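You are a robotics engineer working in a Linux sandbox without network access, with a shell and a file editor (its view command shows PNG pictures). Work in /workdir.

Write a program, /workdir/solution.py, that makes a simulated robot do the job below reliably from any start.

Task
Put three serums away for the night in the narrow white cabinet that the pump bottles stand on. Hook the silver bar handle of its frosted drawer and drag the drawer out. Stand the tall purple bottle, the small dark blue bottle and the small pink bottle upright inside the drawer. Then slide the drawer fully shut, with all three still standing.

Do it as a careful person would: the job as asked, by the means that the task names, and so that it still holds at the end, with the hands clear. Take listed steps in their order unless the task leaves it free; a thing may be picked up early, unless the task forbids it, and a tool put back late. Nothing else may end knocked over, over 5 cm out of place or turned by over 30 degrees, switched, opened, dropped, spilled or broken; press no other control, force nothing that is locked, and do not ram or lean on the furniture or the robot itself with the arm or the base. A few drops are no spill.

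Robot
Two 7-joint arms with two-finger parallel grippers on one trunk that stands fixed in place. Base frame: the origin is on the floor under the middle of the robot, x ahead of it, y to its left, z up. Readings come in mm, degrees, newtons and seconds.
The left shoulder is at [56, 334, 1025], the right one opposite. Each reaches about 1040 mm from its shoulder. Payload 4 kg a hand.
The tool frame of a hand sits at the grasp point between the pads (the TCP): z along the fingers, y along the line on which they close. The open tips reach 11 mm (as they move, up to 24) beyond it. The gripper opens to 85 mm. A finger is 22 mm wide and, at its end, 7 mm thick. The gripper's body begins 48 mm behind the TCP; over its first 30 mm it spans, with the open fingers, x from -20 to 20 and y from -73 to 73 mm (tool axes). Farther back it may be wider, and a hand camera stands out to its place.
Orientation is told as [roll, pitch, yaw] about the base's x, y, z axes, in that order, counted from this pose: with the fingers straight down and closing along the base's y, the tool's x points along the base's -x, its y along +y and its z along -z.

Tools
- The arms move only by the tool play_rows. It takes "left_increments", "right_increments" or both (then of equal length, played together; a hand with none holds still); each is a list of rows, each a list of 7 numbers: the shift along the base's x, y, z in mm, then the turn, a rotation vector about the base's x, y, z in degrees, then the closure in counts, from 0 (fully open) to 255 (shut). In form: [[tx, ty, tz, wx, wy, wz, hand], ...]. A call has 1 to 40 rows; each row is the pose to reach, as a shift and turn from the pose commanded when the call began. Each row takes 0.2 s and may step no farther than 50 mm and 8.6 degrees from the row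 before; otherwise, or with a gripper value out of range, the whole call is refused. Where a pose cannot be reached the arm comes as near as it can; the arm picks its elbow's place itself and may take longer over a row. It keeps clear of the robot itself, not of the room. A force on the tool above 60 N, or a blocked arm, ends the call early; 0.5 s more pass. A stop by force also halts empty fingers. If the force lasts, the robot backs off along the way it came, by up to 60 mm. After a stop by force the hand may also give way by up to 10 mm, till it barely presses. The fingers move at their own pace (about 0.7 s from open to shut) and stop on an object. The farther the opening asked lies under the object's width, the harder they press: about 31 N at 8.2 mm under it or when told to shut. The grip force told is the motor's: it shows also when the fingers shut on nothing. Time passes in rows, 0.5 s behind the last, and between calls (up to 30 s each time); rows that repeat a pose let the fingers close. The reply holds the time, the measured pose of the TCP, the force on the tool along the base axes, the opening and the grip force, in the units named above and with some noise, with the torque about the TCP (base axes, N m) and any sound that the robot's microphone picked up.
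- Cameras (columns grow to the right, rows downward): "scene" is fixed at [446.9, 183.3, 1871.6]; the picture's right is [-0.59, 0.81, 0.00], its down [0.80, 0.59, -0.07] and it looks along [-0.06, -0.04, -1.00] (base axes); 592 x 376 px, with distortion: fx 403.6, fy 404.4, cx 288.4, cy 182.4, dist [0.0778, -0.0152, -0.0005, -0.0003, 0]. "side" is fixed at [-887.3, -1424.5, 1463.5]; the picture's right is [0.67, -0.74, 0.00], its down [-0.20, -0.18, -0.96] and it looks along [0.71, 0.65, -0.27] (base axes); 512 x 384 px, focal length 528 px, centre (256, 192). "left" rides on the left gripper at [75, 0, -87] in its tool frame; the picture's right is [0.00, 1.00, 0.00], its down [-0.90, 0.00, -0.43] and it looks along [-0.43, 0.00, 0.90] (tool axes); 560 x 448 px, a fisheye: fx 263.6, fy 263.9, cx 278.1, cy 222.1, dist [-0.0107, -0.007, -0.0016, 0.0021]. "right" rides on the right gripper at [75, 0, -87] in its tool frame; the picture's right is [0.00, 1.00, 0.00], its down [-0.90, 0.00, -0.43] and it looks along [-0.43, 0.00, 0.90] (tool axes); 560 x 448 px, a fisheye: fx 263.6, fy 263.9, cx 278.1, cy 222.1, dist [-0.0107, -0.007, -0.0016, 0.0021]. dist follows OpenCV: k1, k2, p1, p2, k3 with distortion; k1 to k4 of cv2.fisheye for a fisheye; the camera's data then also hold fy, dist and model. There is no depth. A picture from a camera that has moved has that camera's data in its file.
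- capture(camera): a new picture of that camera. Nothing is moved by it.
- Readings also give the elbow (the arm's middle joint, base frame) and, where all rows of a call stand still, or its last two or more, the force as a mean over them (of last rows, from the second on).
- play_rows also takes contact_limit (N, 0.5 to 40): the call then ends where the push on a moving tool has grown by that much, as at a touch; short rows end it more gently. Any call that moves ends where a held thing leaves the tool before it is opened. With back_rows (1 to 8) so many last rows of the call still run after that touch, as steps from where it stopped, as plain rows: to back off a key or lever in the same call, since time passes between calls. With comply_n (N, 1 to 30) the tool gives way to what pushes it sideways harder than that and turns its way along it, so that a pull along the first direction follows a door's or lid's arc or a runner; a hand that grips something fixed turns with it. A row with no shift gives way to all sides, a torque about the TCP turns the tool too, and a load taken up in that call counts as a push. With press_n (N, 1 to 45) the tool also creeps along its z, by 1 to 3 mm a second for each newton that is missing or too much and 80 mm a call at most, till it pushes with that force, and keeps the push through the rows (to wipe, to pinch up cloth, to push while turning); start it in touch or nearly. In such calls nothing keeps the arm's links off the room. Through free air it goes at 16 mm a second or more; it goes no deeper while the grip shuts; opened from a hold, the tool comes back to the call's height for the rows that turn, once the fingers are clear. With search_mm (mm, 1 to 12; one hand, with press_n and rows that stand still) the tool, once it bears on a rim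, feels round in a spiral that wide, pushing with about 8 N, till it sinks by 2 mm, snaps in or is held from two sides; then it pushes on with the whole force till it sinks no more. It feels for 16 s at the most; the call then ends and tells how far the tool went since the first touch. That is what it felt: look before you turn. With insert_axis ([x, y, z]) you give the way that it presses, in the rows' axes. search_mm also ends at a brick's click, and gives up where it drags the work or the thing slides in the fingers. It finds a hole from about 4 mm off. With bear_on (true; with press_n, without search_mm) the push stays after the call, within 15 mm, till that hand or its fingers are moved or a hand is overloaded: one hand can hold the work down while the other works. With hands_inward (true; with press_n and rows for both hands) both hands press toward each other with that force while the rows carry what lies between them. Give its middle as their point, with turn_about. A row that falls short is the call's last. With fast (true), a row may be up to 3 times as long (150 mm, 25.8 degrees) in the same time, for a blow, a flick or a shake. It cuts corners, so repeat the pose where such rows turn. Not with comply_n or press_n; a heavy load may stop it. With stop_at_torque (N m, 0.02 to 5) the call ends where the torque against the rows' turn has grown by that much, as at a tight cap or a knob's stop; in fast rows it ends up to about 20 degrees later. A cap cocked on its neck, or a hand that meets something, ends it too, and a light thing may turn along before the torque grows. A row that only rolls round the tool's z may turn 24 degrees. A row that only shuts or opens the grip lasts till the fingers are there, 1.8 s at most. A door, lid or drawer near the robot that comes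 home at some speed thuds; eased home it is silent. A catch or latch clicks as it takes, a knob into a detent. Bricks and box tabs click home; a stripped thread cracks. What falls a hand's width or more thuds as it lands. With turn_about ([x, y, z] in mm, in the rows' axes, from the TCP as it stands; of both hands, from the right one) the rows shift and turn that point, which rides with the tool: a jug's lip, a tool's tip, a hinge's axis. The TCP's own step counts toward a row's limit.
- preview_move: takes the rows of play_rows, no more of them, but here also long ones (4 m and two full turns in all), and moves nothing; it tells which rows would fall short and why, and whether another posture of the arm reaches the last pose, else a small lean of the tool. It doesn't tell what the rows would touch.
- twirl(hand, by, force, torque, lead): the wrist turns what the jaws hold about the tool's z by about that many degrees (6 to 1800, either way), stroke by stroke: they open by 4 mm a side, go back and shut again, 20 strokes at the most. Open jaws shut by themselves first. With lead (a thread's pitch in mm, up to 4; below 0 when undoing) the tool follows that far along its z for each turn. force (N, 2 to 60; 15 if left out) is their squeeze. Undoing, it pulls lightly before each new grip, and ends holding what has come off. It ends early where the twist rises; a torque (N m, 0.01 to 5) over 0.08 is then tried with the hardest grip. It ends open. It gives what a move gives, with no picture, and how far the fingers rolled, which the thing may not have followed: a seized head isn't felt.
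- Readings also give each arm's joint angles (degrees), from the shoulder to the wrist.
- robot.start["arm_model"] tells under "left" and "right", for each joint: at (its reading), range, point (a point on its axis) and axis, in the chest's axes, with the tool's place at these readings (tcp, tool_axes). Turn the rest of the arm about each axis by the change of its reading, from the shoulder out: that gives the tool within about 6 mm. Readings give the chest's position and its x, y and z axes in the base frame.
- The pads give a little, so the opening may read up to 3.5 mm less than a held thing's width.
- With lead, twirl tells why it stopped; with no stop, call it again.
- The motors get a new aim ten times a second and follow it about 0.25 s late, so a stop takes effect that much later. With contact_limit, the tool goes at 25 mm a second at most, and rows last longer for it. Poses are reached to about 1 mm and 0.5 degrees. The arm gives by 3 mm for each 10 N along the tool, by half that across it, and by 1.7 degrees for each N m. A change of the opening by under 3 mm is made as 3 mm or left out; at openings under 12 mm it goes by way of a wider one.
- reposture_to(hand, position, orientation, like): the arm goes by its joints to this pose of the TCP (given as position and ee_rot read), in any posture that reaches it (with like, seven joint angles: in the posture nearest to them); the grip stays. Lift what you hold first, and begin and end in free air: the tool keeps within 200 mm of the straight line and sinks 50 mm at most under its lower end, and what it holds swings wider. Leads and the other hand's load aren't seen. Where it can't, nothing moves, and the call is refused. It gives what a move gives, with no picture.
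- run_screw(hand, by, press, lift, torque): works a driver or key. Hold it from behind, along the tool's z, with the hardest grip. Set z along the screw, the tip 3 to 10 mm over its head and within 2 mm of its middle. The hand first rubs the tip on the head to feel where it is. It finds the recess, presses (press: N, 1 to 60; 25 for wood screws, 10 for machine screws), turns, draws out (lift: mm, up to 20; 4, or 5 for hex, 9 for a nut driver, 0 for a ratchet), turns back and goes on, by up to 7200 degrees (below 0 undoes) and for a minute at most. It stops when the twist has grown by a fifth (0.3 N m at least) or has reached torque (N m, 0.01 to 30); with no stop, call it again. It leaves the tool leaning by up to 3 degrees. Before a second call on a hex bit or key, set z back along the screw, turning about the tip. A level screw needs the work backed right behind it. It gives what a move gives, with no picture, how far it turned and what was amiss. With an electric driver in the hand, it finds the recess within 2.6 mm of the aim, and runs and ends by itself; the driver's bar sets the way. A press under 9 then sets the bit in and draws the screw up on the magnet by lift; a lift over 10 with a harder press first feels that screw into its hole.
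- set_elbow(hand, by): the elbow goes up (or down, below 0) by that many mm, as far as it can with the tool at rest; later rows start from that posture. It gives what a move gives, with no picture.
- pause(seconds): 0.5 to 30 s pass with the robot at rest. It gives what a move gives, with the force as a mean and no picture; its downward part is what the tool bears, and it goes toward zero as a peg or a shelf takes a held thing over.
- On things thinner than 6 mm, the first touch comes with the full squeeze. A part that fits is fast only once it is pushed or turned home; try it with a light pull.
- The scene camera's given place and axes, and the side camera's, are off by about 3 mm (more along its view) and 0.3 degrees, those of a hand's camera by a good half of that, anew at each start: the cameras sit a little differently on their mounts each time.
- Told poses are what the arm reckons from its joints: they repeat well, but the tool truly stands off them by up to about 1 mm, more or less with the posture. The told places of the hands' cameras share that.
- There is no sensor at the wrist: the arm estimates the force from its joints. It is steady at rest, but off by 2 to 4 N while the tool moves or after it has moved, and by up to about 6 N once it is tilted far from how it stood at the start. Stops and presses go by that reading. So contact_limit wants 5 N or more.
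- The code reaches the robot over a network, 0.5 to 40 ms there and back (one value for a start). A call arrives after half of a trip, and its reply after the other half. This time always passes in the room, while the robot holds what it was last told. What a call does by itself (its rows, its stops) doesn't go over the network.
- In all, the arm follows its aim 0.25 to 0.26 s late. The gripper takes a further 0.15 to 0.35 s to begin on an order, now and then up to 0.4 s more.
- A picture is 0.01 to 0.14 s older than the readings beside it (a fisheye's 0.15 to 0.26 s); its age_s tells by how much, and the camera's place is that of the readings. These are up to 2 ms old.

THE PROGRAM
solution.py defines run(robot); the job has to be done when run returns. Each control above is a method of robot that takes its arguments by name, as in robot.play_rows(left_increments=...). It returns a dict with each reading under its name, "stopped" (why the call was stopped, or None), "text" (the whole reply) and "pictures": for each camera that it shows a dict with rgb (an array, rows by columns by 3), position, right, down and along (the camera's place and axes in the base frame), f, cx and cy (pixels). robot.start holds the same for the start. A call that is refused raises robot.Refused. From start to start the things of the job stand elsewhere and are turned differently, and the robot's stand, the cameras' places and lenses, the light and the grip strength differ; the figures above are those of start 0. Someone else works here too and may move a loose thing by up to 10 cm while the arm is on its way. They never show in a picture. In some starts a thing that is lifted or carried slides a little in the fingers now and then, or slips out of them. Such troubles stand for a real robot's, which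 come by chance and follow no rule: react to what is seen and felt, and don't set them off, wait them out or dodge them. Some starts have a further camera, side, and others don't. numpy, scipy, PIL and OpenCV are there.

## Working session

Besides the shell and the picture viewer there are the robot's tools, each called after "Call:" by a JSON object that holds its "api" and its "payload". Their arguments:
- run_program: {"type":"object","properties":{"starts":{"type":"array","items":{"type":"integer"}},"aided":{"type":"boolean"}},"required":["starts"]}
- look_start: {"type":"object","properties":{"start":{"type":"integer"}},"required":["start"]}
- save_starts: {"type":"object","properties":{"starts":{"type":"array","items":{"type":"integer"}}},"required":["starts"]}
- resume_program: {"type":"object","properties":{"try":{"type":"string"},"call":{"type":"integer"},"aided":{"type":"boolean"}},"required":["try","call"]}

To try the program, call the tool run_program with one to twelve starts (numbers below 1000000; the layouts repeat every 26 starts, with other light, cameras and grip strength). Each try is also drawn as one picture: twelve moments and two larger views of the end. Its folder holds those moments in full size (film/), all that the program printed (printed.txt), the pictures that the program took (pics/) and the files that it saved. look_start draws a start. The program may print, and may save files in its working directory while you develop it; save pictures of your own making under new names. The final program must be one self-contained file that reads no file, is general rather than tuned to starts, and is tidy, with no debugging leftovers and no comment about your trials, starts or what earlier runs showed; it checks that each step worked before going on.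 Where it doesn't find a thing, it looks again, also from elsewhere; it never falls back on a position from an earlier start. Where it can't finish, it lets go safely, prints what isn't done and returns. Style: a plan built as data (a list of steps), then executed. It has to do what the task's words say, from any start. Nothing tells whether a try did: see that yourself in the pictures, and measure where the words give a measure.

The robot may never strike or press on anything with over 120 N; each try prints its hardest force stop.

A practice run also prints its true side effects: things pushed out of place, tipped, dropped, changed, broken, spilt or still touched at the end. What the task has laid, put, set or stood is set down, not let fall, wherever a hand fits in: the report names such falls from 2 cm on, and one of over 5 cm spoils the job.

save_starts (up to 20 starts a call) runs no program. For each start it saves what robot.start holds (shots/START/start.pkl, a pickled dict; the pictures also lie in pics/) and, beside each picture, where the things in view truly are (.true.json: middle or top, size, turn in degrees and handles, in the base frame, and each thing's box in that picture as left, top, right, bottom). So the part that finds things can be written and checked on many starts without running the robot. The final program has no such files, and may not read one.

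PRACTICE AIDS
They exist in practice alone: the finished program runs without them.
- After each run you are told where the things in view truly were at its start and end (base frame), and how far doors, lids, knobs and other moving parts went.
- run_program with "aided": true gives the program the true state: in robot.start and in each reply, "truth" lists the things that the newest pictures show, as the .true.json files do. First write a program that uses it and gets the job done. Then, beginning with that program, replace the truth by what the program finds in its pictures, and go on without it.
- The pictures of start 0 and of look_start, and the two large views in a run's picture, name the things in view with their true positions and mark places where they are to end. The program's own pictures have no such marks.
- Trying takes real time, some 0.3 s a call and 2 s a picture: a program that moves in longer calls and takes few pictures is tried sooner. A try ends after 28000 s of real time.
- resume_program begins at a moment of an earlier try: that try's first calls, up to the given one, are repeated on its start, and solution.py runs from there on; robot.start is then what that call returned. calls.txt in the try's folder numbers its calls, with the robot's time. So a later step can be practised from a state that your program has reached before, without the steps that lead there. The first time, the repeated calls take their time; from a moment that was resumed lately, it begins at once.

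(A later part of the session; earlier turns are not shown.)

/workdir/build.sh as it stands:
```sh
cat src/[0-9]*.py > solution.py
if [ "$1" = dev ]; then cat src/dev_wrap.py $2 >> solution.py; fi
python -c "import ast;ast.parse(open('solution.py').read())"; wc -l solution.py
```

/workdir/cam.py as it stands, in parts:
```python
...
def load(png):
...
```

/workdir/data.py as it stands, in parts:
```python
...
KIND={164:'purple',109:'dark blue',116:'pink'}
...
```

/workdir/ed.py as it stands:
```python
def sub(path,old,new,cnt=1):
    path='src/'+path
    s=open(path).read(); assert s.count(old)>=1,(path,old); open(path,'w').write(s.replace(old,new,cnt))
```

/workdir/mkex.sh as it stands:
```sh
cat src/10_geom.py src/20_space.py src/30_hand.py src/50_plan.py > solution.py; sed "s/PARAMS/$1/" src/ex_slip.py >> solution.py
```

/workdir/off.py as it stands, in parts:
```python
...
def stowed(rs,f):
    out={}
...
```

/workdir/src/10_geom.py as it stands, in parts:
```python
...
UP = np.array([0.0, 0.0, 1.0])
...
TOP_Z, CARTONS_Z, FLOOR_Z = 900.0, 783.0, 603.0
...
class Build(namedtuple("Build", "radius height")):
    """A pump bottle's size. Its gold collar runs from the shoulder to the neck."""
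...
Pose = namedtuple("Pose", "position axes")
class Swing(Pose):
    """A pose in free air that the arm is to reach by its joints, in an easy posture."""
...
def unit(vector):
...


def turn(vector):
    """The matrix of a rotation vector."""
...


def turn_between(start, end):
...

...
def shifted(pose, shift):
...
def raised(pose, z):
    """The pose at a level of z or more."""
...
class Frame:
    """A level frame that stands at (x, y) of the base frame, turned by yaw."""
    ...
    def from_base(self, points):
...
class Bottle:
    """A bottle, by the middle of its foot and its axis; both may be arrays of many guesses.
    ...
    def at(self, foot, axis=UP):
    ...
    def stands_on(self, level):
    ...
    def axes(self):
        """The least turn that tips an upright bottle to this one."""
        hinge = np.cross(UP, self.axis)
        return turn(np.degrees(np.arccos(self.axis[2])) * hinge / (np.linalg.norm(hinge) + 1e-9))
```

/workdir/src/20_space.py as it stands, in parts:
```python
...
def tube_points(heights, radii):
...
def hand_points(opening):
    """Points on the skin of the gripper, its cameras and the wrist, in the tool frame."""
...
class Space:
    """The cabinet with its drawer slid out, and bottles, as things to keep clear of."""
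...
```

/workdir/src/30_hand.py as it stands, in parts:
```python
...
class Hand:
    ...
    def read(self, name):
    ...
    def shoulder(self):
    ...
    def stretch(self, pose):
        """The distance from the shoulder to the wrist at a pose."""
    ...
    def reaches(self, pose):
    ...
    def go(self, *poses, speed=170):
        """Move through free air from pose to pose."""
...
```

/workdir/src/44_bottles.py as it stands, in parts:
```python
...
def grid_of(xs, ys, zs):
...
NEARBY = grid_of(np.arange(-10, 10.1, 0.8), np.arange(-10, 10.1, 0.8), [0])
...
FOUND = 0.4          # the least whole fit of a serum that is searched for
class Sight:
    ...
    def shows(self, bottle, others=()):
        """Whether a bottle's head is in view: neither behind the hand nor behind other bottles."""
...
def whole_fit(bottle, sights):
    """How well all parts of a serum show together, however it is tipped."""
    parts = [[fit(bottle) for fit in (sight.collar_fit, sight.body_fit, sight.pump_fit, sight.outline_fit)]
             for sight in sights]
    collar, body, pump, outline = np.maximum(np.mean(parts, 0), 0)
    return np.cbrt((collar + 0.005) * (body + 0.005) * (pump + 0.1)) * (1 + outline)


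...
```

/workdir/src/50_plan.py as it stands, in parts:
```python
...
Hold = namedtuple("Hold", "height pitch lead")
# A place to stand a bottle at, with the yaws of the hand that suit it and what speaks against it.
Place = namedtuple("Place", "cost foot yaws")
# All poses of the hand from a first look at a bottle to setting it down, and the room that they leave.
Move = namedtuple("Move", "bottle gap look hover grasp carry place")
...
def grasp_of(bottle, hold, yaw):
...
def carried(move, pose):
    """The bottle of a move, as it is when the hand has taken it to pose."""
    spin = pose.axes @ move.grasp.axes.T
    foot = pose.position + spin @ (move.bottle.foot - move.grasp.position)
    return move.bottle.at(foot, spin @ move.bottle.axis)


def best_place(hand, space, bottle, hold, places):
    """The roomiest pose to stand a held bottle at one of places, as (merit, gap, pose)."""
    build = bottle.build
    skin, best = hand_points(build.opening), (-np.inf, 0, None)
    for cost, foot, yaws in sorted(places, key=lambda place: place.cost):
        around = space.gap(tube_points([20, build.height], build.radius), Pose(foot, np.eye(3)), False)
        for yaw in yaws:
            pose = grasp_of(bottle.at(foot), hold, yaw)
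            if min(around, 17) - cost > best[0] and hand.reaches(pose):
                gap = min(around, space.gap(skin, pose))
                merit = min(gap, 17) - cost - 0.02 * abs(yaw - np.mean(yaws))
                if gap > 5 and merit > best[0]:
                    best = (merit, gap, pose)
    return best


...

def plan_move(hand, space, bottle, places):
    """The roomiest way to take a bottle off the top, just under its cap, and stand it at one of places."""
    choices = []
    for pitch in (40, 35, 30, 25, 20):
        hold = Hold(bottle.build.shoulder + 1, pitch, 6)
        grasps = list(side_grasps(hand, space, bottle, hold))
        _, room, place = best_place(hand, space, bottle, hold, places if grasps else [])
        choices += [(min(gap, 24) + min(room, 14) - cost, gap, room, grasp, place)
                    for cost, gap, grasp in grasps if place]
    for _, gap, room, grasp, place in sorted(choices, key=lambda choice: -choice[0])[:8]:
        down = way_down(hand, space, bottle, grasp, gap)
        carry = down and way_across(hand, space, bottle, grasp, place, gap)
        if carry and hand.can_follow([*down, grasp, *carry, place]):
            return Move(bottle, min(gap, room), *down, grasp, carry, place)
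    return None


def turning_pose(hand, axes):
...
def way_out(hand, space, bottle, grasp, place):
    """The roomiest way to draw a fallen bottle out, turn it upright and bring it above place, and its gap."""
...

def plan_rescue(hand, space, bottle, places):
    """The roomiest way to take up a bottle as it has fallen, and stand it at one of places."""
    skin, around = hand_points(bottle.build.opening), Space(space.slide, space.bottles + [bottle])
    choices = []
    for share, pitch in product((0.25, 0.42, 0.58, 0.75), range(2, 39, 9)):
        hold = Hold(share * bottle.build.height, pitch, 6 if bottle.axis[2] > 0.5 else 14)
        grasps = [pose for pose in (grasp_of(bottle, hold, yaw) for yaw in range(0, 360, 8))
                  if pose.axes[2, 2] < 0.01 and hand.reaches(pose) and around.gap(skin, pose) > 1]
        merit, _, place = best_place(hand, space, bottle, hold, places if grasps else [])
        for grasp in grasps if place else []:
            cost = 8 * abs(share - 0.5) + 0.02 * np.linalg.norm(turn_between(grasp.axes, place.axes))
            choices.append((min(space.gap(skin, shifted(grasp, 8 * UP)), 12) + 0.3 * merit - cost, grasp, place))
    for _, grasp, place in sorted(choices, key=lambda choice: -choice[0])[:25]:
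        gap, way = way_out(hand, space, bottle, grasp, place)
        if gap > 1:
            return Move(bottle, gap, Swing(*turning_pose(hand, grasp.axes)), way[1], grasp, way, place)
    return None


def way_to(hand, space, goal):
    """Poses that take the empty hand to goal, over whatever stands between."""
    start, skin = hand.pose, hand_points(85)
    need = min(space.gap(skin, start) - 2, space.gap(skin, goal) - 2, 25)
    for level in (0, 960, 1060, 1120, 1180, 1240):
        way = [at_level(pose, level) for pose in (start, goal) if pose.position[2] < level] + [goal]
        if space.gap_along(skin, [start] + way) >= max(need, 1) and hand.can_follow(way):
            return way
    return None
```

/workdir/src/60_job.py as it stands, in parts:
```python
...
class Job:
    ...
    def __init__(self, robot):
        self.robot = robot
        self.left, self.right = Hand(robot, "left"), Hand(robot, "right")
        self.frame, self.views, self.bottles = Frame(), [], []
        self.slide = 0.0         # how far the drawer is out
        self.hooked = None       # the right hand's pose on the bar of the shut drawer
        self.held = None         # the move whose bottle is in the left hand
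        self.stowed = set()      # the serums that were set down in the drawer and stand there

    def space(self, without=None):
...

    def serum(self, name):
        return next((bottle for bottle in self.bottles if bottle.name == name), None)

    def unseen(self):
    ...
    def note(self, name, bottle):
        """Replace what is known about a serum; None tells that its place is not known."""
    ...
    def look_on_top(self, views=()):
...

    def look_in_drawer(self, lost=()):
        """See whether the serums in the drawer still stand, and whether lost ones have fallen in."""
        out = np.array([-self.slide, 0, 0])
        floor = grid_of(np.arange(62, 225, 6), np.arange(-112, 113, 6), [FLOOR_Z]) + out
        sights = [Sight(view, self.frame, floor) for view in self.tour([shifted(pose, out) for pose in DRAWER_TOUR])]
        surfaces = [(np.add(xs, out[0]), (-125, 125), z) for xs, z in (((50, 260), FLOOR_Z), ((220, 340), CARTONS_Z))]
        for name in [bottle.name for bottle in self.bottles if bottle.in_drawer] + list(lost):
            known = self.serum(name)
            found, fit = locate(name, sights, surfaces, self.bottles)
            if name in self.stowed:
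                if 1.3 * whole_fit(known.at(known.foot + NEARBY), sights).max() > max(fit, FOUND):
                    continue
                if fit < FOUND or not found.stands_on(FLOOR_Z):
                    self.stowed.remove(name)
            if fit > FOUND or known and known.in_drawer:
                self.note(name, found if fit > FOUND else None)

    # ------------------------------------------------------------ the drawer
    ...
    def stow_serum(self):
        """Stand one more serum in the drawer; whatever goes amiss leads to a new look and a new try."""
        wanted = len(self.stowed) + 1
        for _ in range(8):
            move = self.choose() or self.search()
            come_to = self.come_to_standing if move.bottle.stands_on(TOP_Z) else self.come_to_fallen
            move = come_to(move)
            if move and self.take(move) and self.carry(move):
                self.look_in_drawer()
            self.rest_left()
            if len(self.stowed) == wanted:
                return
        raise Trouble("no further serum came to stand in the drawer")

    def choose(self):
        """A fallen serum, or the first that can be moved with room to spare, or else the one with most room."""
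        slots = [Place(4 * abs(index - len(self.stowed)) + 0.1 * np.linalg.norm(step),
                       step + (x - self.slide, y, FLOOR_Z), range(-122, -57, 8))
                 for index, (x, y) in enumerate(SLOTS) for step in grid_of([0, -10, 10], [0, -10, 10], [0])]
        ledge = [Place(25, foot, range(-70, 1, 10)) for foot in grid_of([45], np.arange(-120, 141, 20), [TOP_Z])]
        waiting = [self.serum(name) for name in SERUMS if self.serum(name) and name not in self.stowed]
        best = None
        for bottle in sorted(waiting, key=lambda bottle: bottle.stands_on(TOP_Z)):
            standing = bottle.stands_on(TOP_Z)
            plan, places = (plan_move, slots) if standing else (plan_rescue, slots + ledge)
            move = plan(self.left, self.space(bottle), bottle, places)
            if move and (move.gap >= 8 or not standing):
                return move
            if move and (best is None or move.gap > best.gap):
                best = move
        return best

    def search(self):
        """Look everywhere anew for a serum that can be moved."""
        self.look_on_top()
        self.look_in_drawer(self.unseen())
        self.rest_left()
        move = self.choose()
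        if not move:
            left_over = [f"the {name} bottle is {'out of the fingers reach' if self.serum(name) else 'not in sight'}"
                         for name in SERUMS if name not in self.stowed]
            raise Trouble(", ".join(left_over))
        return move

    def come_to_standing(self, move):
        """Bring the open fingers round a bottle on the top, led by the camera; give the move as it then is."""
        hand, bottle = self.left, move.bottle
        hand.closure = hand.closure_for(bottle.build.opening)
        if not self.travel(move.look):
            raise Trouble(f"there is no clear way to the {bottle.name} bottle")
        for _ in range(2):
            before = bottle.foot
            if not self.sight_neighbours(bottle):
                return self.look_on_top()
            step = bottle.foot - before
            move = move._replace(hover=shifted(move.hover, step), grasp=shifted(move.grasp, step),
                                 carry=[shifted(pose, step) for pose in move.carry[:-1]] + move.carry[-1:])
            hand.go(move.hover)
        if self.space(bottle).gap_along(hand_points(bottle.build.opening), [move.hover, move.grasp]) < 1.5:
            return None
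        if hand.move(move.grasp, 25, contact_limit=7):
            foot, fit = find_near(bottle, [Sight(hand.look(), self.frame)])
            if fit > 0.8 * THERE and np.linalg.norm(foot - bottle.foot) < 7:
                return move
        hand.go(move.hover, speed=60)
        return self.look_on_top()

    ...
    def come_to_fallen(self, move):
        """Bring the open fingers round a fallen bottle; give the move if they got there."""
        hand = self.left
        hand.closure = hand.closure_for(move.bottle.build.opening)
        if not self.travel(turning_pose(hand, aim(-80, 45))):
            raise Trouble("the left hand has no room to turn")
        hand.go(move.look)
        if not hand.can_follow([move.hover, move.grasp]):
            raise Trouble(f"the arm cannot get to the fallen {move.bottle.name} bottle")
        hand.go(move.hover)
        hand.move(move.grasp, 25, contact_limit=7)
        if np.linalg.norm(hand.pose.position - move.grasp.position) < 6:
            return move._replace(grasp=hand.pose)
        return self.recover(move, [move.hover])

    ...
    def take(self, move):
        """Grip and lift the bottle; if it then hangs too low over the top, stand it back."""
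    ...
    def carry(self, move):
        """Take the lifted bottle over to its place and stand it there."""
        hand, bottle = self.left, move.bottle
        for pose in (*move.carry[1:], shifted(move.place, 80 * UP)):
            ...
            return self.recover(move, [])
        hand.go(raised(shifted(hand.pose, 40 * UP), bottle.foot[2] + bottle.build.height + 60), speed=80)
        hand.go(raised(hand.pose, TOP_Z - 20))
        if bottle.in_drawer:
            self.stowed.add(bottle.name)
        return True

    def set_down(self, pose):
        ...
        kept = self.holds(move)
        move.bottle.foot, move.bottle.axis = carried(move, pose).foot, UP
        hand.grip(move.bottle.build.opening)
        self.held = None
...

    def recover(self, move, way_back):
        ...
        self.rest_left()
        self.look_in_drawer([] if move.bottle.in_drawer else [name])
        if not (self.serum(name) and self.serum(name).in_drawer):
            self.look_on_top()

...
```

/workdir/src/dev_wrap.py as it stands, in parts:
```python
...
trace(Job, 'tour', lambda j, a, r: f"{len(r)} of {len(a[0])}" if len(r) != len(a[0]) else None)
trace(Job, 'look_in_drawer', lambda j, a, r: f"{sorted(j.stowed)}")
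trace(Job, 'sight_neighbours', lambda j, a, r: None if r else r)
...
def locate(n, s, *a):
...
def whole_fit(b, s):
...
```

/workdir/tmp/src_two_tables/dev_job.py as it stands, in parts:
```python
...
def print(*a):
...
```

View /workdir/tmp/m.png

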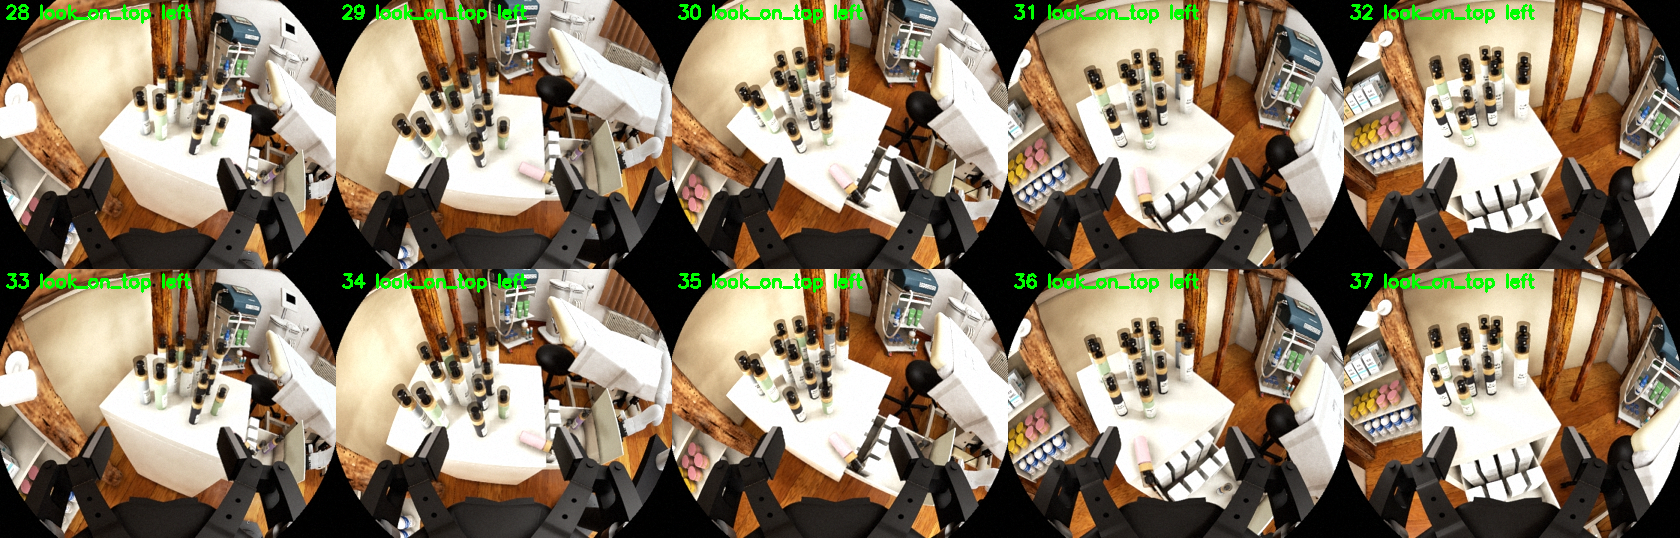

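```bash
cd /workdir && python - <<'E'
from ed import sub
sub('10_geom.py', """        return turn(np.degrees(np.arccos(self.axis[2])) * hinge / (np.linalg.norm(hinge) + 1e-9))""",
"""        sine = np.linalg.norm(hinge) + 1e-12
        return turn(np.degrees(np.arctan2(sine, self.axis[2])) * hinge / sine)""")
sub('44_bottles.py', """    parts = [[fit(bottle) for fit in (sight.collar_fit, sight.body_fit, sight.pump_fit, sight.outline_fit)]
             for sight in sights]
    collar, body, pump, outline = np.maximum(np.mean(parts, 0), 0)
""", """    shown = np.array([[sight.shows(bottle)] for sight in sights])
    parts = [[fit(bottle) for fit in (sight.collar_fit, sight.body_fit, sight.pump_fit, sight.outline_fit)]
             for sight in sights]
    collar, body, pump, outline = np.maximum((shown * parts).sum(0), 0) / np.maximum(shown.sum(0), 3)
""")
sub('50_plan.py', """# A place to stand a bottle at, with the yaws of the hand that suit it and what speaks against it.
Place = namedtuple("Place", "cost foot yaws")""", """# A bottle as it may be put down, with what speaks against that and the yaws of the hand that suit it.
Place = namedtuple("Place", "bottle cost yaws")""")
sub('50_plan.py', """def best_place(hand, space, bottle, hold, places):
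    \"\"\"The roomiest pose to stand a held bottle at one of places, as (merit, gap, pose).\"\"\"
    build = bottle.build
    skin, best = hand_points(build.opening), (-np.inf, 0, None)
    for cost, foot, yaws in sorted(places, key=lambda place: place.cost):
        around = space.gap(tube_points([20, build.height], build.radius), Pose(foot, np.eye(3)), False)
        for yaw in yaws:
            pose = grasp_of(bottle.at(foot), hold, yaw)
""", """def slots(space, bottle):
    \"\"\"Places to stand a bottle at in the drawer; the next in order suits best.\"\"\"
    filled = sum(other.stands_on(FLOOR_Z) for other in space.bottles)
    return [Place(bottle.at(step + (x - space.slide, y, FLOOR_Z)),
                  4 * abs(index - filled) + 0.1 * np.linalg.norm(step), range(-122, -57, 8))
            for index, (x, y) in enumerate(SLOTS) for step in grid_of([0, -10, 10], [0, -10, 10], [0])]


def ledges(bottle):
    \"\"\"Places at the top's front where a bottle can be stood by a level hand, to be taken anew.\"\"\"
    return [Place(bottle.at([45, y, TOP_Z]), 25, range(-70, 1, 10)) for y in range(-120, 141, 20)]


def beds(space, bottle):
    \"\"\"Places near the left arm where a bottle that lies awkwardly can be laid, to be taken anew.\"\"\"
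    middles = np.vstack([grid_of(np.array([125, 160]) - space.slide, [25, 50], [FLOOR_Z]),
                         grid_of([80], [80, 105], [TOP_Z])]) + bottle.build.radius * UP
    axes = {yaw: turn(UP * yaw)[:, 0] for yaw in range(0, 360, 30)}
    return [Place(bottle.at(middle - axis * bottle.build.height / 2, axis), 3 - 3 * axis[1], [yaw])
            for middle in middles for yaw, axis in axes.items()]


def best_place(hand, space, hold, places):
    \"\"\"The roomiest pose to put a held bottle at one of places, as (merit, gap, pose).\"\"\"
    build = places[0].bottle.build
    skin, tube = hand_points(build.opening), tube_points(np.linspace(0, build.height, 6), build.radius)
    best = (-np.inf, 0, None)
    for bottle, cost, yaws in sorted(places, key=lambda place: place.cost):
        around = space.gap(tube, Pose(bottle.foot, bottle.axes), False)
        for yaw in yaws:
            pose = grasp_of(bottle, hold, yaw)
""")
sub('50_plan.py', """def plan_move(hand, space, bottle, places):
    \"\"\"The roomiest way to take a bottle off the top, just under its cap, and stand it at one of places.\"\"\"
""", """def plan_move(hand, space, bottle):
    \"\"\"The roomiest way to take a bottle off the top, just under its cap, and stand it in the drawer.\"\"\"
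""")
sub('50_plan.py', """        _, room, place = best_place(hand, space, bottle, hold, places if grasps else [])
""", """        _, room, place = best_place(hand, space, hold, slots(space, bottle))
""")
s=open('src/50_plan.py').read()
a=s.index('def plan_rescue'); b=s.index('def way_to')
s=s[:a]+'''def plan_rescue(hand, space, bottle):
    """The roomiest way to take up a bottle as it has fallen, and stand it up or else lay it nearer."""
    skin, around = hand_points(bottle.build.opening), Space(space.slide, space.bottles + [bottle])
    for places, pitches in ((slots(space, bottle) + ledges(bottle), range(2, 39, 9)),
                            (beds(space, bottle), range(-45, 46, 10))):
        choices = []
        for share, pitch in product((0.25, 0.42, 0.58, 0.75), pitches):
            hold = Hold(share * bottle.build.height, pitch, 6 if bottle.axis[2] > 0.5 else 14)
            grasps = [pose for pose in (grasp_of(bottle, hold, yaw) for yaw in range(0, 360, 8))
                      if pose.axes[2, 2] < 0.01 and hand.reaches(pose) and around.gap(skin, pose) > 1]
            merit, _, place = best_place(hand, space, hold, places) if grasps else (0, 0, None)
            for grasp in grasps if place else []:
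                cost = 8 * abs(share - 0.5) + 0.02 * np.linalg.norm(turn_between(grasp.axes, place.axes))
                choices.append((min(space.gap(skin, shifted(grasp, 8 * UP)), 12) + 0.3 * merit - cost, grasp, place))
        for _, grasp, place in sorted(choices, key=lambda choice: -choice[0])[:25]:
            gap, way = way_out(hand, space, bottle, grasp, place)
            if gap > 1:
                return Move(bottle, gap, Swing(*turning_pose(hand, grasp.axes)), way[1], grasp, way, place)
    return None


'''+s[b:]
open('src/50_plan.py','w').write(s)

sub('60_job.py', """        self.stowed = set()      # the serums that were set down in the drawer and stand there
""", "")
sub('60_job.py', """    def serum(self, name):""", """    def stowed(self):
        return [bottle.name for bottle in self.bottles if bottle.stands_on(FLOOR_Z)]

    def serum(self, name):""")
sub('60_job.py', """            known = self.serum(name)
            found, fit = locate(name, sights, surfaces, self.bottles)
            if name in self.stowed:
                if 1.3 * whole_fit(known.at(known.foot + NEARBY), sights).max() > max(fit, FOUND):
                    continue
                if fit < FOUND or not found.stands_on(FLOOR_Z):
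                    self.stowed.remove(name)
            if fit > FOUND or known and known.in_drawer:
""", """            known = self.serum(name)
            found, fit = locate(name, sights, surfaces, self.bottles)
            if name in self.stowed() and 1.3 * whole_fit(known.at(known.foot + NEARBY), sights).max() > max(fit, FOUND):
                continue
            if fit > FOUND or known and known.in_drawer:
""")
sub('60_job.py', "wanted = len(self.stowed) + 1", "wanted = len(self.stowed()) + 1")
sub('60_job.py', "if len(self.stowed) == wanted:", "if len(self.stowed()) == wanted:")
s=open('src/60_job.py').read()
a=s.index('        slots = [Place('); b=s.index('            if move and (move.gap >= 8')
s=s[:a]+'''        waiting = [self.serum(name) for name in SERUMS if self.serum(name) and name not in self.stowed()]
        best = None
        for bottle in sorted(waiting, key=lambda bottle: bottle.stands_on(TOP_Z)):
            standing = bottle.stands_on(TOP_Z)
            move = (plan_move if standing else plan_rescue)(self.left, self.space(bottle), bottle)
'''+s[b:]
open('src/60_job.py','w').write(s)
sub('60_job.py', """{'out of the fingers reach' if self.serum(name) else 'not in sight'}"
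                         for name in SERUMS if name not in self.stowed]""", """{'out of reach' if self.serum(name) else 'not in sight'}"
                         for name in SERUMS if name not in self.stowed()]""")
sub('60_job.py', "            return move._replace(grasp=hand.pose)\n", "            return move\n")
sub('60_job.py', """        hand.go(raised(shifted(hand.pose, 40 * UP), bottle.foot[2] + bottle.build.height + 60), speed=80)
        hand.go(raised(hand.pose, TOP_Z - 20))
        if bottle.in_drawer:
            self.stowed.add(bottle.name)
        return True
""", """        hand.go(raised(shifted(hand.pose, 40 * UP), bottle.foot[2] + bottle.build.height + 60), speed=80)
        hand.go(raised(hand.pose, TOP_Z - 20))
        return True
""")
sub('60_job.py', """        hand, bottle = self.left, move.bottle
        for pose in (*move.carry[1:]""", """        hand, bottle = self.left, carried(move, move.place)
        for pose in (*move.carry[1:]""")
sub('60_job.py', """        move.bottle.foot, move.bottle.axis = carried(move, pose).foot, UP
""", """        self.note(move.bottle.name, carried(move, pose))
""")
sub('60_job.py', """        self.look_in_drawer([] if move.bottle.in_drawer else [name])
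""", """        self.note(name, None)
        self.look_in_drawer([name])
""")
sub('60_job.py', """        if not (self.serum(name) and self.serum(name).in_drawer):
""", """        if not self.serum(name):
""")
sub('60_job.py', """            if fit > FOUND or known and known.in_drawer:
                self.note(name, found if fit > FOUND else None)
""", """            self.note(name, found if fit > FOUND else None)
""")
sub('60_job.py', "def look_in_drawer(self, lost=()):", "def look_in_drawer(self):")
sub('60_job.py', "if bottle.in_drawer] + list(lost):", "if bottle.in_drawer] + self.unseen():")
sub('60_job.py', "self.look_in_drawer([name])", "self.look_in_drawer()")
sub('60_job.py', "self.look_in_drawer(self.unseen())", "self.look_in_drawer()")
sub('dev_wrap.py', "sorted(j.stowed)", "sorted(j.stowed())")
E
cat > t_resc.py <<'E'
from off import *
import sys
class FH(Hand):
    def __init__(s,frame): s.frame=frame; s.base_shoulder=np.array([56,334,1025.])
def cases(pat):
    for d in sorted(glob.glob(pat)):
        log=pickle.load(open(d+'/log.pkl','rb'))
        done=set()
        for r in log[1:]:
            if 'truth' not in r or 'frame' not in r: continue
            f=Frame(*r['frame'])
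            T={KIND.get(round(t['size'][2])):t for t in r['truth'] if t['name']=='serum bottle'}
            caps=[t for t in r['truth'] if t['name']=='serum bottle cap']
            for n,t in T.items():
                if n and t['tilt']>12 and n not in done and r['tag'].startswith('look'):
                    c=np.array(t['centre'])
                    L={'purple':69,'dark blue':45,'pink':47}[n]
                    cs=[k for k in caps if abs(np.linalg.norm(np.array(k['centre'])-c)-L)<4 and abs(k['tilt']-t['tilt'])<4]
                    if not cs: continue
                    ax=unit(f.from_base(cs[0]['centre'])-f.from_base(c)); done.add(n)
                    b=Bottle(n,SERUMS[n],f.from_base(c)-ax*t['size'][2]/2,ax)
                    oth=[]
                    for o in r['truth']:
                        if 'bottle' in o['name'] and 'cap' not in o['name'] and o is not t and o['tilt']<5:
                            oth.append(Bottle(None,Build(o['size'][0]/2,o['size'][2]+8),f.from_base(np.r_[o['centre'][:2],o['foot_top_z'][0]])))
                    yield d,f,b,oth,321
if __name__=='__main__':
  for d,f,b,oth,sl in cases(sys.argv[1]):
    t=time.time(); m=plan_rescue(FH(f),Space(sl,oth),b)
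    o=np.array([sl*b.in_drawer,0,0])
    print(d[5:],b.name,(b.foot+o).round(),b.axis.round(2),'->',m and (round(m.gap),m.grasp.axes[:,2].round(1),carried(m,m.place).foot.round(),carried(m,m.place).axis.round(1)),'%.0fs'%(time.time()-t))
E
python t_resc.py 'runs/0[12][0289]_start*'
```

```text
018_start25 dark blue [225. 120. 797.] [ 0.84 -0.55  0.  ] -> None 2s
020_start0 purple [ 87. -31. 622.] [ 0.9  -0.43  0.  ] -> (6, array([-0.1, -0.1, -1. ]), array([  45., -120.,  900.]), array([ 0., -0.,  1.])) 1s
020_start1 dark blue [138.  -3. 915.] [-0.97 -0.23  0.  ] -> None 1s
022_start0 purple [ 96. -84. 622.] [ 0.99 -0.16  0.  ] -> None 1s
022_start1 dark blue [138. -11. 915.] [-0.2  -0.98  0.  ] -> None 0s
022_start2 purple [103. -82. 611.] [-0.31 -0.29  0.91] -> None 0s
022_start3 purple [ 74. -24. 622.] [ 0.96 -0.28  0.  ] -> (8, array([ 0.2, -0.2, -1. ]), array([-152.,  101.,  621.]), array([-0.5, -0.9,  0. ])) 3s
022_start4 purple [  57. -111.  621.] [1.   0.01 0.  ] -> None 0s
022_start6 purple [115. -55. 613.] [-0.38 -0.46  0.8 ] -> None 1s
```

```bash
cd /workdir && cat > t_resc2.py <<'E'
from t_resc import *
from collections import Counter
for d,f,b,oth,sl in cases(sys.argv[1]):
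    hand=FH(f); space=Space(sl,oth); skin=hand_points(b.build.opening); around=Space(sl,oth+[b])
    print(d[5:],b.name,b.foot.round(),b.axis.round(2),'shoulder',hand.shoulder.round())
    for pitch in range(-45,66,10):
        row=[]
        for share in (0.25,0.42,0.58,0.75):
            hold=Hold(share*b.build.height,pitch,6 if b.axis[2]>.5 else 14)
            P=[p for p in (grasp_of(b,hold,y) for y in range(0,360,8)) if p.axes[2,2]<.01]
            free=[p for p in P if around.gap(skin,p)>1]
            row.append(f"{len(free)}/{min([hand.stretch(p) for p in free],default=0):.0f}")
        if any(not r.startswith('0/') for r in row): print('  ',pitch,*row,end=';')
    print()
E
python t_resc2.py 'runs/0[12][0289]_start*'
```

```text
018_start25 dark blue [-96. 120. 797.] [ 0.84 -0.55  0.  ] shoulder [-284.  658. 1025.]
   -45 4/383 0/0 0/0 0/0;   -35 4/407 0/0 0/0 0/0;   -25 4/442 1/511 1/525 1/539;   -15 4/485 1/553 1/567 1/583;   -5 3/556 1/598 1/613 0/0;
020_start0 purple [-234.  -31.  622.] [ 0.9  -0.43  0.  ] shoulder [-233.  660. 1025.]
   -25 0/0 0/0 1/655 0/0;   -15 1/648 2/660 0/0 0/0;   -5 4/632 0/0 0/0 0/0;   5 1/735 0/0 0/0 0/0;
020_start1 dark blue [138.  -3. 915.] [-0.97 -0.23  0.  ] shoulder [-237.  660. 1025.]
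   -35 0/0 1/830 1/822 1/814;   -25 1/824 1/817 1/810 1/803;   -15 1/810 1/804 1/798 1/793;   -5 3/754 3/749 3/744 3/740;   5 3/740 3/736 3/733 3/730;   15 1/771 1/768 1/767 1/765;   25 1/760 1/759 1/759 1/759;   35 1/752 1/752 1/753 1/754;   65 0/0 0/0 1/748 1/752;
022_start0 purple [-225.  -84.  622.] [ 0.99 -0.16  0.  ] shoulder [-234.  660. 1025.]

022_start1 dark blue [138. -11. 915.] [-0.2  -0.98  0.  ] shoulder [-236.  660. 1025.]
   -5 0/0 0/0 0/0 1/850;   5 0/0 0/0 0/0 1/894;   15 0/0 0/0 0/0 2/912;   25 0/0 0/0 0/0 1/975;
022_start2 purple [-218.  -82.  611.] [-0.31 -0.29  0.91] shoulder [-286.  758. 1025.]
   5 0/0 0/0 0/0 1/1068;   15 0/0 0/0 0/0 1/1065;   25 0/0 0/0 0/0 4/910;   35 0/0 0/0 0/0 4/916;   45 0/0 0/0 0/0 2/1012;
022_start3 purple [-247.  -24.  622.] [ 0.96 -0.28  0.  ] shoulder [-285.  709. 1025.]
   -15 0/0 3/696 1/787 0/0;   -5 3/703 2/755 0/0 0/0;   5 3/725 0/0 0/0 0/0;
022_start4 purple [-264. -111.  621.] [1.   0.01 0.  ] shoulder [-287.  710. 1025.]

022_start6 purple [-206.  -55.  613.] [-0.38 -0.46  0.8 ] shoulder [-284.  709. 1025.]
   25 0/0 1/697 0/0 0/0;
```

```bash
cd /workdir && python - <<'E'
from ed import sub
sub('50_plan.py', "3 - 3 * axis[1], [yaw])", "3 - 3 * axis[1], [yaw, yaw + 180])")
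sub('50_plan.py', "(beds(space, bottle), range(-45, 46, 10))):", "(beds(space, bottle), np.r_[-45:46:10, 135:226:10])):")
s=open('t_resc.py').read()
s=s.replace("for r in log[1:]:","for r in log[1:][::int(os.environ.get('DIR',1))]:")
open('t_resc.py','w').write(s)
E
python t_resc.py 'runs/0[12][0289]_start*' & DIR=-1 python t_resc.py 'runs/0[12][0289]_start*' > tmp/b.txt; wait; echo; cat tmp/b.txt; ls -d runs/019*|wc -l
```

```text
018_start25 dark blue [225. 120. 797.] [ 0.84 -0.55  0.  ] -> (12, array([-0.1,  0. , -1. ]), array([-161.,  -33.,  618.]), array([-0.,  1.,  0.])) 4s
020_start0 purple [ 87. -31. 622.] [ 0.9  -0.43  0.  ] -> (6, array([-0.1, -0.1, -1. ]), array([  45., -120.,  900.]), array([ 0., -0.,  1.])) 1s
020_start1 dark blue [138.  -3. 915.] [-0.97 -0.23  0.  ] -> None 1s
022_start0 purple [ 96. -84. 622.] [ 0.99 -0.16  0.  ] -> None 1s
022_start1 dark blue [138. -11. 915.] [-0.2  -0.98  0.  ] -> None 1s
022_start2 purple [103. -82. 611.] [-0.31 -0.29  0.91] -> None 1s
022_start3 purple [ 74. -24. 622.] [ 0.96 -0.28  0.  ] -> (8, array([ 0.2, -0.2, -1. ]), array([-152.,  101.,  621.]), array([-0.5, -0.9,  0. ])) 3s
022_start4 purple [  57. -111.  621.] [1.   0.01 0.  ] -> None 1s
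022_start6 purple [115. -55. 613.] [-0.38 -0.46  0.8 ] -> None 1s

018_start25 dark blue [225. 120. 797.] [ 0.84 -0.55  0.  ] -> (12, array([ 0. , -0.1, -1. ]), array([-190.,   -0.,  618.]), array([0.5, 0.9, 0. ])) 4s
020_start0 purple [ 77. -27. 622.] [ 0.92 -0.4   0.  ] -> (3, array([-0.1, -0.1, -1. ]), array([  45., -120.,  900.]), array([ 0., -0.,  1.])) 1s
020_start1 dark blue [138.  -3. 915.] [-0.97 -0.23  0.  ] -> None 1s
022_start0 purple [ 96. -84. 622.] [ 0.99 -0.16  0.  ] -> None 1s
022_start1 dark blue [138. -11. 915.] [-0.2  -0.98  0.  ] -> None 1s
022_start2 purple [105. -78. 612.] [-0.33 -0.31  0.89] -> None 1s
022_start3 purple [ 74. -24. 622.] [ 0.96 -0.28  0.  ] -> (8, array([ 0.2, -0.2, -1. ]), array([-152.,  101.,  621.]), array([-0.5, -0.9,  0. ])) 3s
022_start4 purple [  57. -111.  621.] [1.   0.01 0.  ] -> None 1s
022_start6 purple [117. -53. 614.] [-0.39 -0.48  0.79] -> (4, array([-0.3, -0.4, -0.8]), array([  45., -120.,  900.]), array([ 0., -0.,  1.])) 1s
12
```

```bash
cd /workdir && DIR=-1 python t_resc2.py 'runs/022_start1' && cat > tmp/d.py <<'E'
import sys; sys.path.insert(0,'.')
from t_resc import *
for d,f,b,oth,sl in cases('runs/022_start[12]'):
    hand=FH(f); space=Space(sl,oth); skin=hand_points(b.build.opening); around=Space(sl,oth+[b])
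    print(b.foot,b.axis,[(o.foot.round().tolist(),o.build) for o in oth if np.linalg.norm(o.foot-b.foot)<150])
    for pitch in (-45,-35,-25,5,15,25):
      for share in (.25,.58):
        hold=Hold(share*b.build.height,pitch,6 if b.axis[2]>.5 else 14)
        P=[p for p in (grasp_of(b,hold,y) for y in range(0,360,8)) if p.axes[2,2]<.01 and hand.reaches(p)]
        r=sorted([(round(Space(sl,[]).gap(skin,p),1),round(Space(sl,[b]).gap(skin,p),1),round(around.gap(skin,p),1)) for p in P])[-2:]
        print(pitch,share,len(P),r)
E
DIR=-1 python tmp/d.py
```

```text
022_start1 dark blue [138. -11. 915.] [-0.2  -0.98  0.  ] shoulder [-236.  660. 1025.]
   -25 1/724 1/737 1/749 1/763;   -15 2/736 2/751 2/764 2/779;   -5 2/779 2/794 2/808 2/824;   5 2/822 2/838 2/853 2/868;   15 2/865 2/881 2/896 2/912;   25 1/927 1/943 1/958 1/975;
[138.06 -11.43 915.  ] [-0.2  -0.98  0.  ] []
-45 0.25 14 [(np.float64(0.0), np.float64(0.0), np.float64(0.0)), (np.float64(0.1), np.float64(0.1), np.float64(0.1))]
-45 0.58 13 [(np.float64(0.0), np.float64(0.0), np.float64(0.0)), (np.float64(0.1), np.float64(0.1), np.float64(0.1))]
-35 0.25 13 [(np.float64(0.0), np.float64(0.0), np.float64(0.0)), (np.float64(0.7), np.float64(0.7), np.float64(0.7))]
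-35 0.58 12 [(np.float64(0.0), np.float64(0.0), np.float64(0.0)), (np.float64(0.7), np.float64(0.7), np.float64(0.7))]
-25 0.25 11 [(np.float64(0.0), np.float64(0.0), np.float64(0.0)), (np.float64(0.3), np.float64(0.3), np.float64(0.3))]
-25 0.58 10 [(np.float64(0.0), np.float64(0.0), np.float64(0.0)), (np.float64(0.0), np.float64(0.0), np.float64(0.0))]
5 0.25 6 [(np.float64(0.0), np.float64(0.0), np.float64(0.0)), (np.float64(0.0), np.float64(0.0), np.float64(0.0))]
5 0.58 4 [(np.float64(0.0), np.float64(0.0), np.float64(0.0)), (np.float64(0.0), np.float64(0.0), np.float64(0.0))]
15 0.25 0 []
15 0.58 0 []
25 0.25 0 []
25 0.58 0 []
[-216.34  -78.5   611.91] [-0.33 -0.31  0.89] [([-150.0, -53.0, 603.0], Build(radius=15.0, height=117.0)), ([-216.0, -23.0, 603.0], Build(radius=15.0, height=124.0))]
-45 0.25 0 []
-45 0.58 0 []
-35 0.25 0 []
-35 0.58 0 []
-25 0.25 1 [(np.float64(0.0), np.float64(0.0), np.float64(0.0))]
-25 0.58 2 [(np.float64(0.0), np.float64(0.0), np.float64(0.0)), (np.float64(0.0), np.float64(0.0), np.float64(0.0))]
5 0.25 10 [(np.float64(0.0), np.float64(0.0), np.float64(0.0)), (np.float64(0.0), np.float64(0.0), np.float64(0.0))]
5 0.58 10 [(np.float64(0.0), np.float64(0.0), np.float64(0.0)), (np.float64(0.0), np.float64(0.0), np.float64(0.0))]
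15 0.25 10 [(np.float64(0.0), np.float64(0.0), np.float64(0.0)), (np.float64(0.3), np.float64(0.3), np.float64(0.0))]
15 0.58 10 [(np.float64(0.0), np.float64(0.0), np.float64(0.0)), (np.float64(0.0), np.float64(0.0), np.float64(0.0))]
25 0.25 9 [(np.float64(0.0), np.float64(0.0), np.float64(0.0)), (np.float64(0.0), np.float64(0.0), np.float64(0.0))]
25 0.58 8 [(np.float64(0.0), np.float64(0.0), np.float64(0.0)), (np.float64(0.0), np.float64(0.0), np.float64(0.0))]
```

```bash
cd /workdir && python - <<'E'
from ed import sub
s=open('src/50_plan.py').read()
a=s.index('def plan_rescue'); b=s.index('def way_to')
s=s[:a]+'''def fallen_grasps(hand, space, bottle, hold):
    """The grasps from all sides of a fallen bottle that are free and in reach."""
    skin, around = hand_points(bottle.build.opening), Space(space.slide, space.bottles + [bottle])
    yaws = np.degrees(np.arctan2(bottle.axis[1], bottle.axis[0])) + np.arange(0, 360, 7.5)
    return [pose for pose in (grasp_of(bottle, hold, yaw) for yaw in yaws)
            if pose.axes[2, 2] < 0.01 and hand.reaches(pose) and around.gap(skin, pose) > 1]


def plan_rescue(hand, space, bottle):
    """The roomiest way to take up a bottle as it has fallen, and stand it up or else lay it nearer."""
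    skin = hand_points(bottle.build.opening)
    for places, pitches in ((slots(space, bottle) + ledges(bottle), range(2, 39, 9)),
                            (beds(space, bottle), np.r_[-45:46:10, 135:226:10])):
        choices = []
        for share, pitch in product((0.25, 0.42, 0.58, 0.75), pitches):
            lead = 6 if bottle.axis[2] > 0.5 else 14 + 4 * abs(np.sin(np.radians(pitch)))
            hold = Hold(share * bottle.build.height, pitch, lead)
            grasps = fallen_grasps(hand, space, bottle, hold)
            merit, _, place = best_place(hand, space, hold, places) if grasps else (0, 0, None)
            for grasp in grasps if place else []:
                cost = 8 * abs(share - 0.5) + 0.02 * np.linalg.norm(turn_between(grasp.axes, place.axes))
                choices.append((min(space.gap(skin, shifted(grasp, 8 * UP)), 12) + 0.3 * merit - cost, grasp, place))
        for _, grasp, place in sorted(choices, key=lambda choice: -choice[0])[:25]:
            gap, way = way_out(hand, space, bottle, grasp, place)
            if gap > 1:
                return Move(bottle, gap, Swing(*turning_pose(hand, grasp.axes)), way[1], grasp, way, place)
    return None


'''+s[b:]
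open('src/50_plan.py','w').write(s)
sub('50_plan.py', "                if gap > 5 and merit > best[0]:", "                if gap > 3 and merit > best[0]:")
E
DIR=-1 python t_resc.py 'runs/0[12][0289]_start*'; python - <<'E'
import pickle
L=pickle.load(open('/workdir/runs/019_start0/log.pkl','rb')) if __import__('os').path.exists('/workdir/runs/019_start0') else None
print([ (r['tag'],'frame' in r) for r in L][-6:] if L else __import__('glob').glob('/workdir/runs/019*'))
E
```

```text
018_start25 dark blue [225. 120. 797.] [ 0.84 -0.55  0.  ] -> (12, array([ 0.1, -0. , -1. ]), array([-190.,   -0.,  618.]), array([ 0.5,  0.9, -0. ])) 5s
020_start0 purple [ 77. -27. 622.] [ 0.92 -0.4   0.  ] -> (3, array([-0.1, -0.1, -1. ]), array([  45., -120.,  900.]), array([ 0., -0.,  1.])) 1s
020_start1 dark blue [138.  -3. 915.] [-0.97 -0.23  0.  ] -> (8, array([ 0.4, -0. , -0.9]), array([-217.,  -32.,  603.]), array([-0., -0.,  1.])) 1s
022_start0 purple [ 96. -84. 622.] [ 0.99 -0.16  0.  ] -> None 1s
022_start1 dark blue [138. -11. 915.] [-0.2  -0.98  0.  ] -> None 2s
022_start2 purple [105. -78. 612.] [-0.33 -0.31  0.89] -> None 1s
022_start3 purple [ 74. -24. 622.] [ 0.96 -0.28  0.  ] -> (8, array([ 0.2, -0.2, -1. ]), array([-152.,  101.,  621.]), array([-0.5, -0.9,  0. ])) 3s
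022_start4 purple [  57. -111.  621.] [1.   0.01 0.  ] -> None 1s
022_start6 purple [117. -53. 614.] [-0.39 -0.48  0.79] -> (4, array([-0.3, -0.4, -0.8]), array([  45., -120.,  900.]), array([ 0., -0.,  1.])) 2s
[('approach purple', True), ('take purple', True), ('drawer_tour', True), ('drawer_tour', True), ('drawer_tour', True), ('drawer_tour', True)]
```

```bash
cd /workdir && cat > tmp/d.py <<'E'
import sys; sys.path.insert(0,'.')
from t_resc import *
for d,f,b,oth,sl in cases('runs/022_start1'):
    hand=FH(f); space=Space(sl,oth); skin=hand_points(b.build.opening); around=Space(sl,oth+[b])
    for pitch in (-45,-35,-25,205,215,225):
      for share in (.25,.58):
        hold=Hold(share*b.build.height,pitch,14+4*abs(np.sin(np.radians(pitch))))
        G=fallen_grasps(hand,space,b,hold)
        m,g,p=best_place(hand,space,hold,beds(space,b))
        print(pitch,share,[round(hand.stretch(x)) for x in G],round(m,1),round(g,1),p and p.position,[round(way_out(hand,space,b,x,p)[0],1) for x in G if p])
E
DIR=-1 python tmp/d.py
```

```text
-45 0.25 [640] 0.3 3.6 [ 44.58  84.55 926.9 ] [0]
-45 0.58 [664] 0.3 3.6 [ 77.73  78.69 926.9 ] [0]
-35 0.25 [675] 0.7 4.0 [ 46.79  60.83 928.35] [0]
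-35 0.58 [700] 0.7 4.0 [ 79.94  79.97 928.35] [0]
-25 0.25 [714] 1.3 4.6 [ 49.14  62.18 929.22] [0]
-25 0.58 [] 1.3 4.6 [-198.29   51.32  632.22] []
205 0.25 [714] 1.3 4.6 [ 49.14  62.18 929.22] [0]
205 0.58 [] 1.3 4.6 [ 82.29  81.32 929.22] []
215 0.25 [675] 0.7 4.0 [ 46.79  60.83 928.35] [0]
215 0.58 [700] 0.7 4.0 [ 79.94  79.97 928.35] [0]
225 0.25 [640] 0.3 3.6 [ 44.58  84.55 926.9 ] [0]
225 0.58 [664] 0.3 3.6 [ 77.73  78.69 926.9 ] [0]
```

```bash
cd /workdir && python - <<'E'
from ed import sub
sub('50_plan.py', "            if min(around, 17) - cost > best[0] and hand.reaches(pose):", "            if min(around, 17) - cost > best[0] and hand.reaches(pose) and hand.reaches(shifted(pose, 130 * UP)):")
s=open('t_resc.py').read()
s=s.replace("r['tag'].startswith('look')","r['tag'].startswith(('look','drawer_tour'))")
open('t_resc.py','w').write(s)
E
DIR=-1 python t_resc.py 'runs/0[12][0289]_start*'; sh build.sh dev
```

```text
018_start25 dark blue [225. 120. 797.] [ 0.84 -0.55  0.  ] -> (12, array([ 0.2, -0.1, -1. ]), array([ 22., 105., 915.]), array([ 1.,  0., -0.])) 5s
019_start1 dark blue [101. -20. 610.] [-0.42  0.07  0.9 ] -> (4, array([-0.6, -0.2, -0.8]), array([-217.,  -22.,  603.]), array([-0., -0.,  1.])) 2s
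019_start10 dark blue [201. -38. 618.] [-1.   -0.07  0.  ] -> None 1s
019_start11 dark blue [138. -56. 618.] [ 0.87 -0.49  0.  ] -> None 1s
019_start17 dark blue [123.  31. 618.] [-0.61 -0.79  0.  ] -> (3, array([-0.3, -0.5, -0.8]), array([ 22.,  80., 915.]), array([1., 0., 0.])) 3s
019_start18 purple [107. -64. 622.] [0.21 0.98 0.  ] -> (12, array([ 0.1, -0.2, -1. ]), array([-219.,  -85.,  603.]), array([-0., -0.,  1.])) 4s
019_start2 purple [283.  40. 784.] [ 0.26 -0.01  0.97] -> (12, array([ 0.7, -0.1, -0.7]), array([-209.,  -75.,  603.]), array([-0., -0.,  1.])) 4s
019_start4 purple [ 88. -38. 622.] [ 0.96 -0.29  0.  ] -> (10, array([ 0. , -0.3, -1. ]), array([-152.,  101.,  621.]), array([-0.5, -0.9,  0. ])) 2s
020_start0 purple [ 77. -27. 622.] [ 0.92 -0.4   0.  ] -> (3, array([-0.1, -0.1, -1. ]), array([  45., -120.,  900.]), array([ 0., -0.,  1.])) 1s
020_start1 dark blue [138.  -3. 915.] [-0.97 -0.23  0.  ] -> (8, array([ 0.4, -0. , -0.9]), array([-217.,  -32.,  603.]), array([-0., -0.,  1.])) 1s
022_start0 purple [ 96. -84. 622.] [ 0.99 -0.16  0.  ] -> None 1s
022_start1 dark blue [138. -11. 915.] [-0.2  -0.98  0.  ] -> (12, array([-0.1, -0.6, -0.8]), array([ 22.,  80., 915.]), array([1., 0., 0.])) 2s
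022_start2 purple [105. -78. 612.] [-0.33 -0.31  0.89] -> None 1s
022_start3 purple [ 74. -24. 622.] [ 0.96 -0.28  0.  ] -> (8, array([ 0.2, -0.2, -1. ]), array([-152.,  101.,  621.]), array([-0.5, -0.9,  0. ])) 3s
022_start4 purple [  57. -111.  621.] [1.   0.01 0.  ] -> None 1s
022_start6 purple [117. -53. 614.] [-0.39 -0.48  0.79] -> (4, array([-0.3, -0.4, -0.8]), array([  45., -120.,  900.]), array([ 0., -0.,  1.])) 2s
1350 solution.py
```

```bash
cd /workdir && python - <<'E'
from ed import sub
sub('60_job.py', """            if move and self.take(move) and self.carry(move):
                self.look_in_drawer()
""", """            if move and self.take(move) and self.carry(move):
                if self.serum(move.bottle.name).in_drawer:
                    self.look_in_drawer()
                else:
                    self.look_on_top()
""")
E
sh build.sh dev
```

```text
1353 solution.py
```

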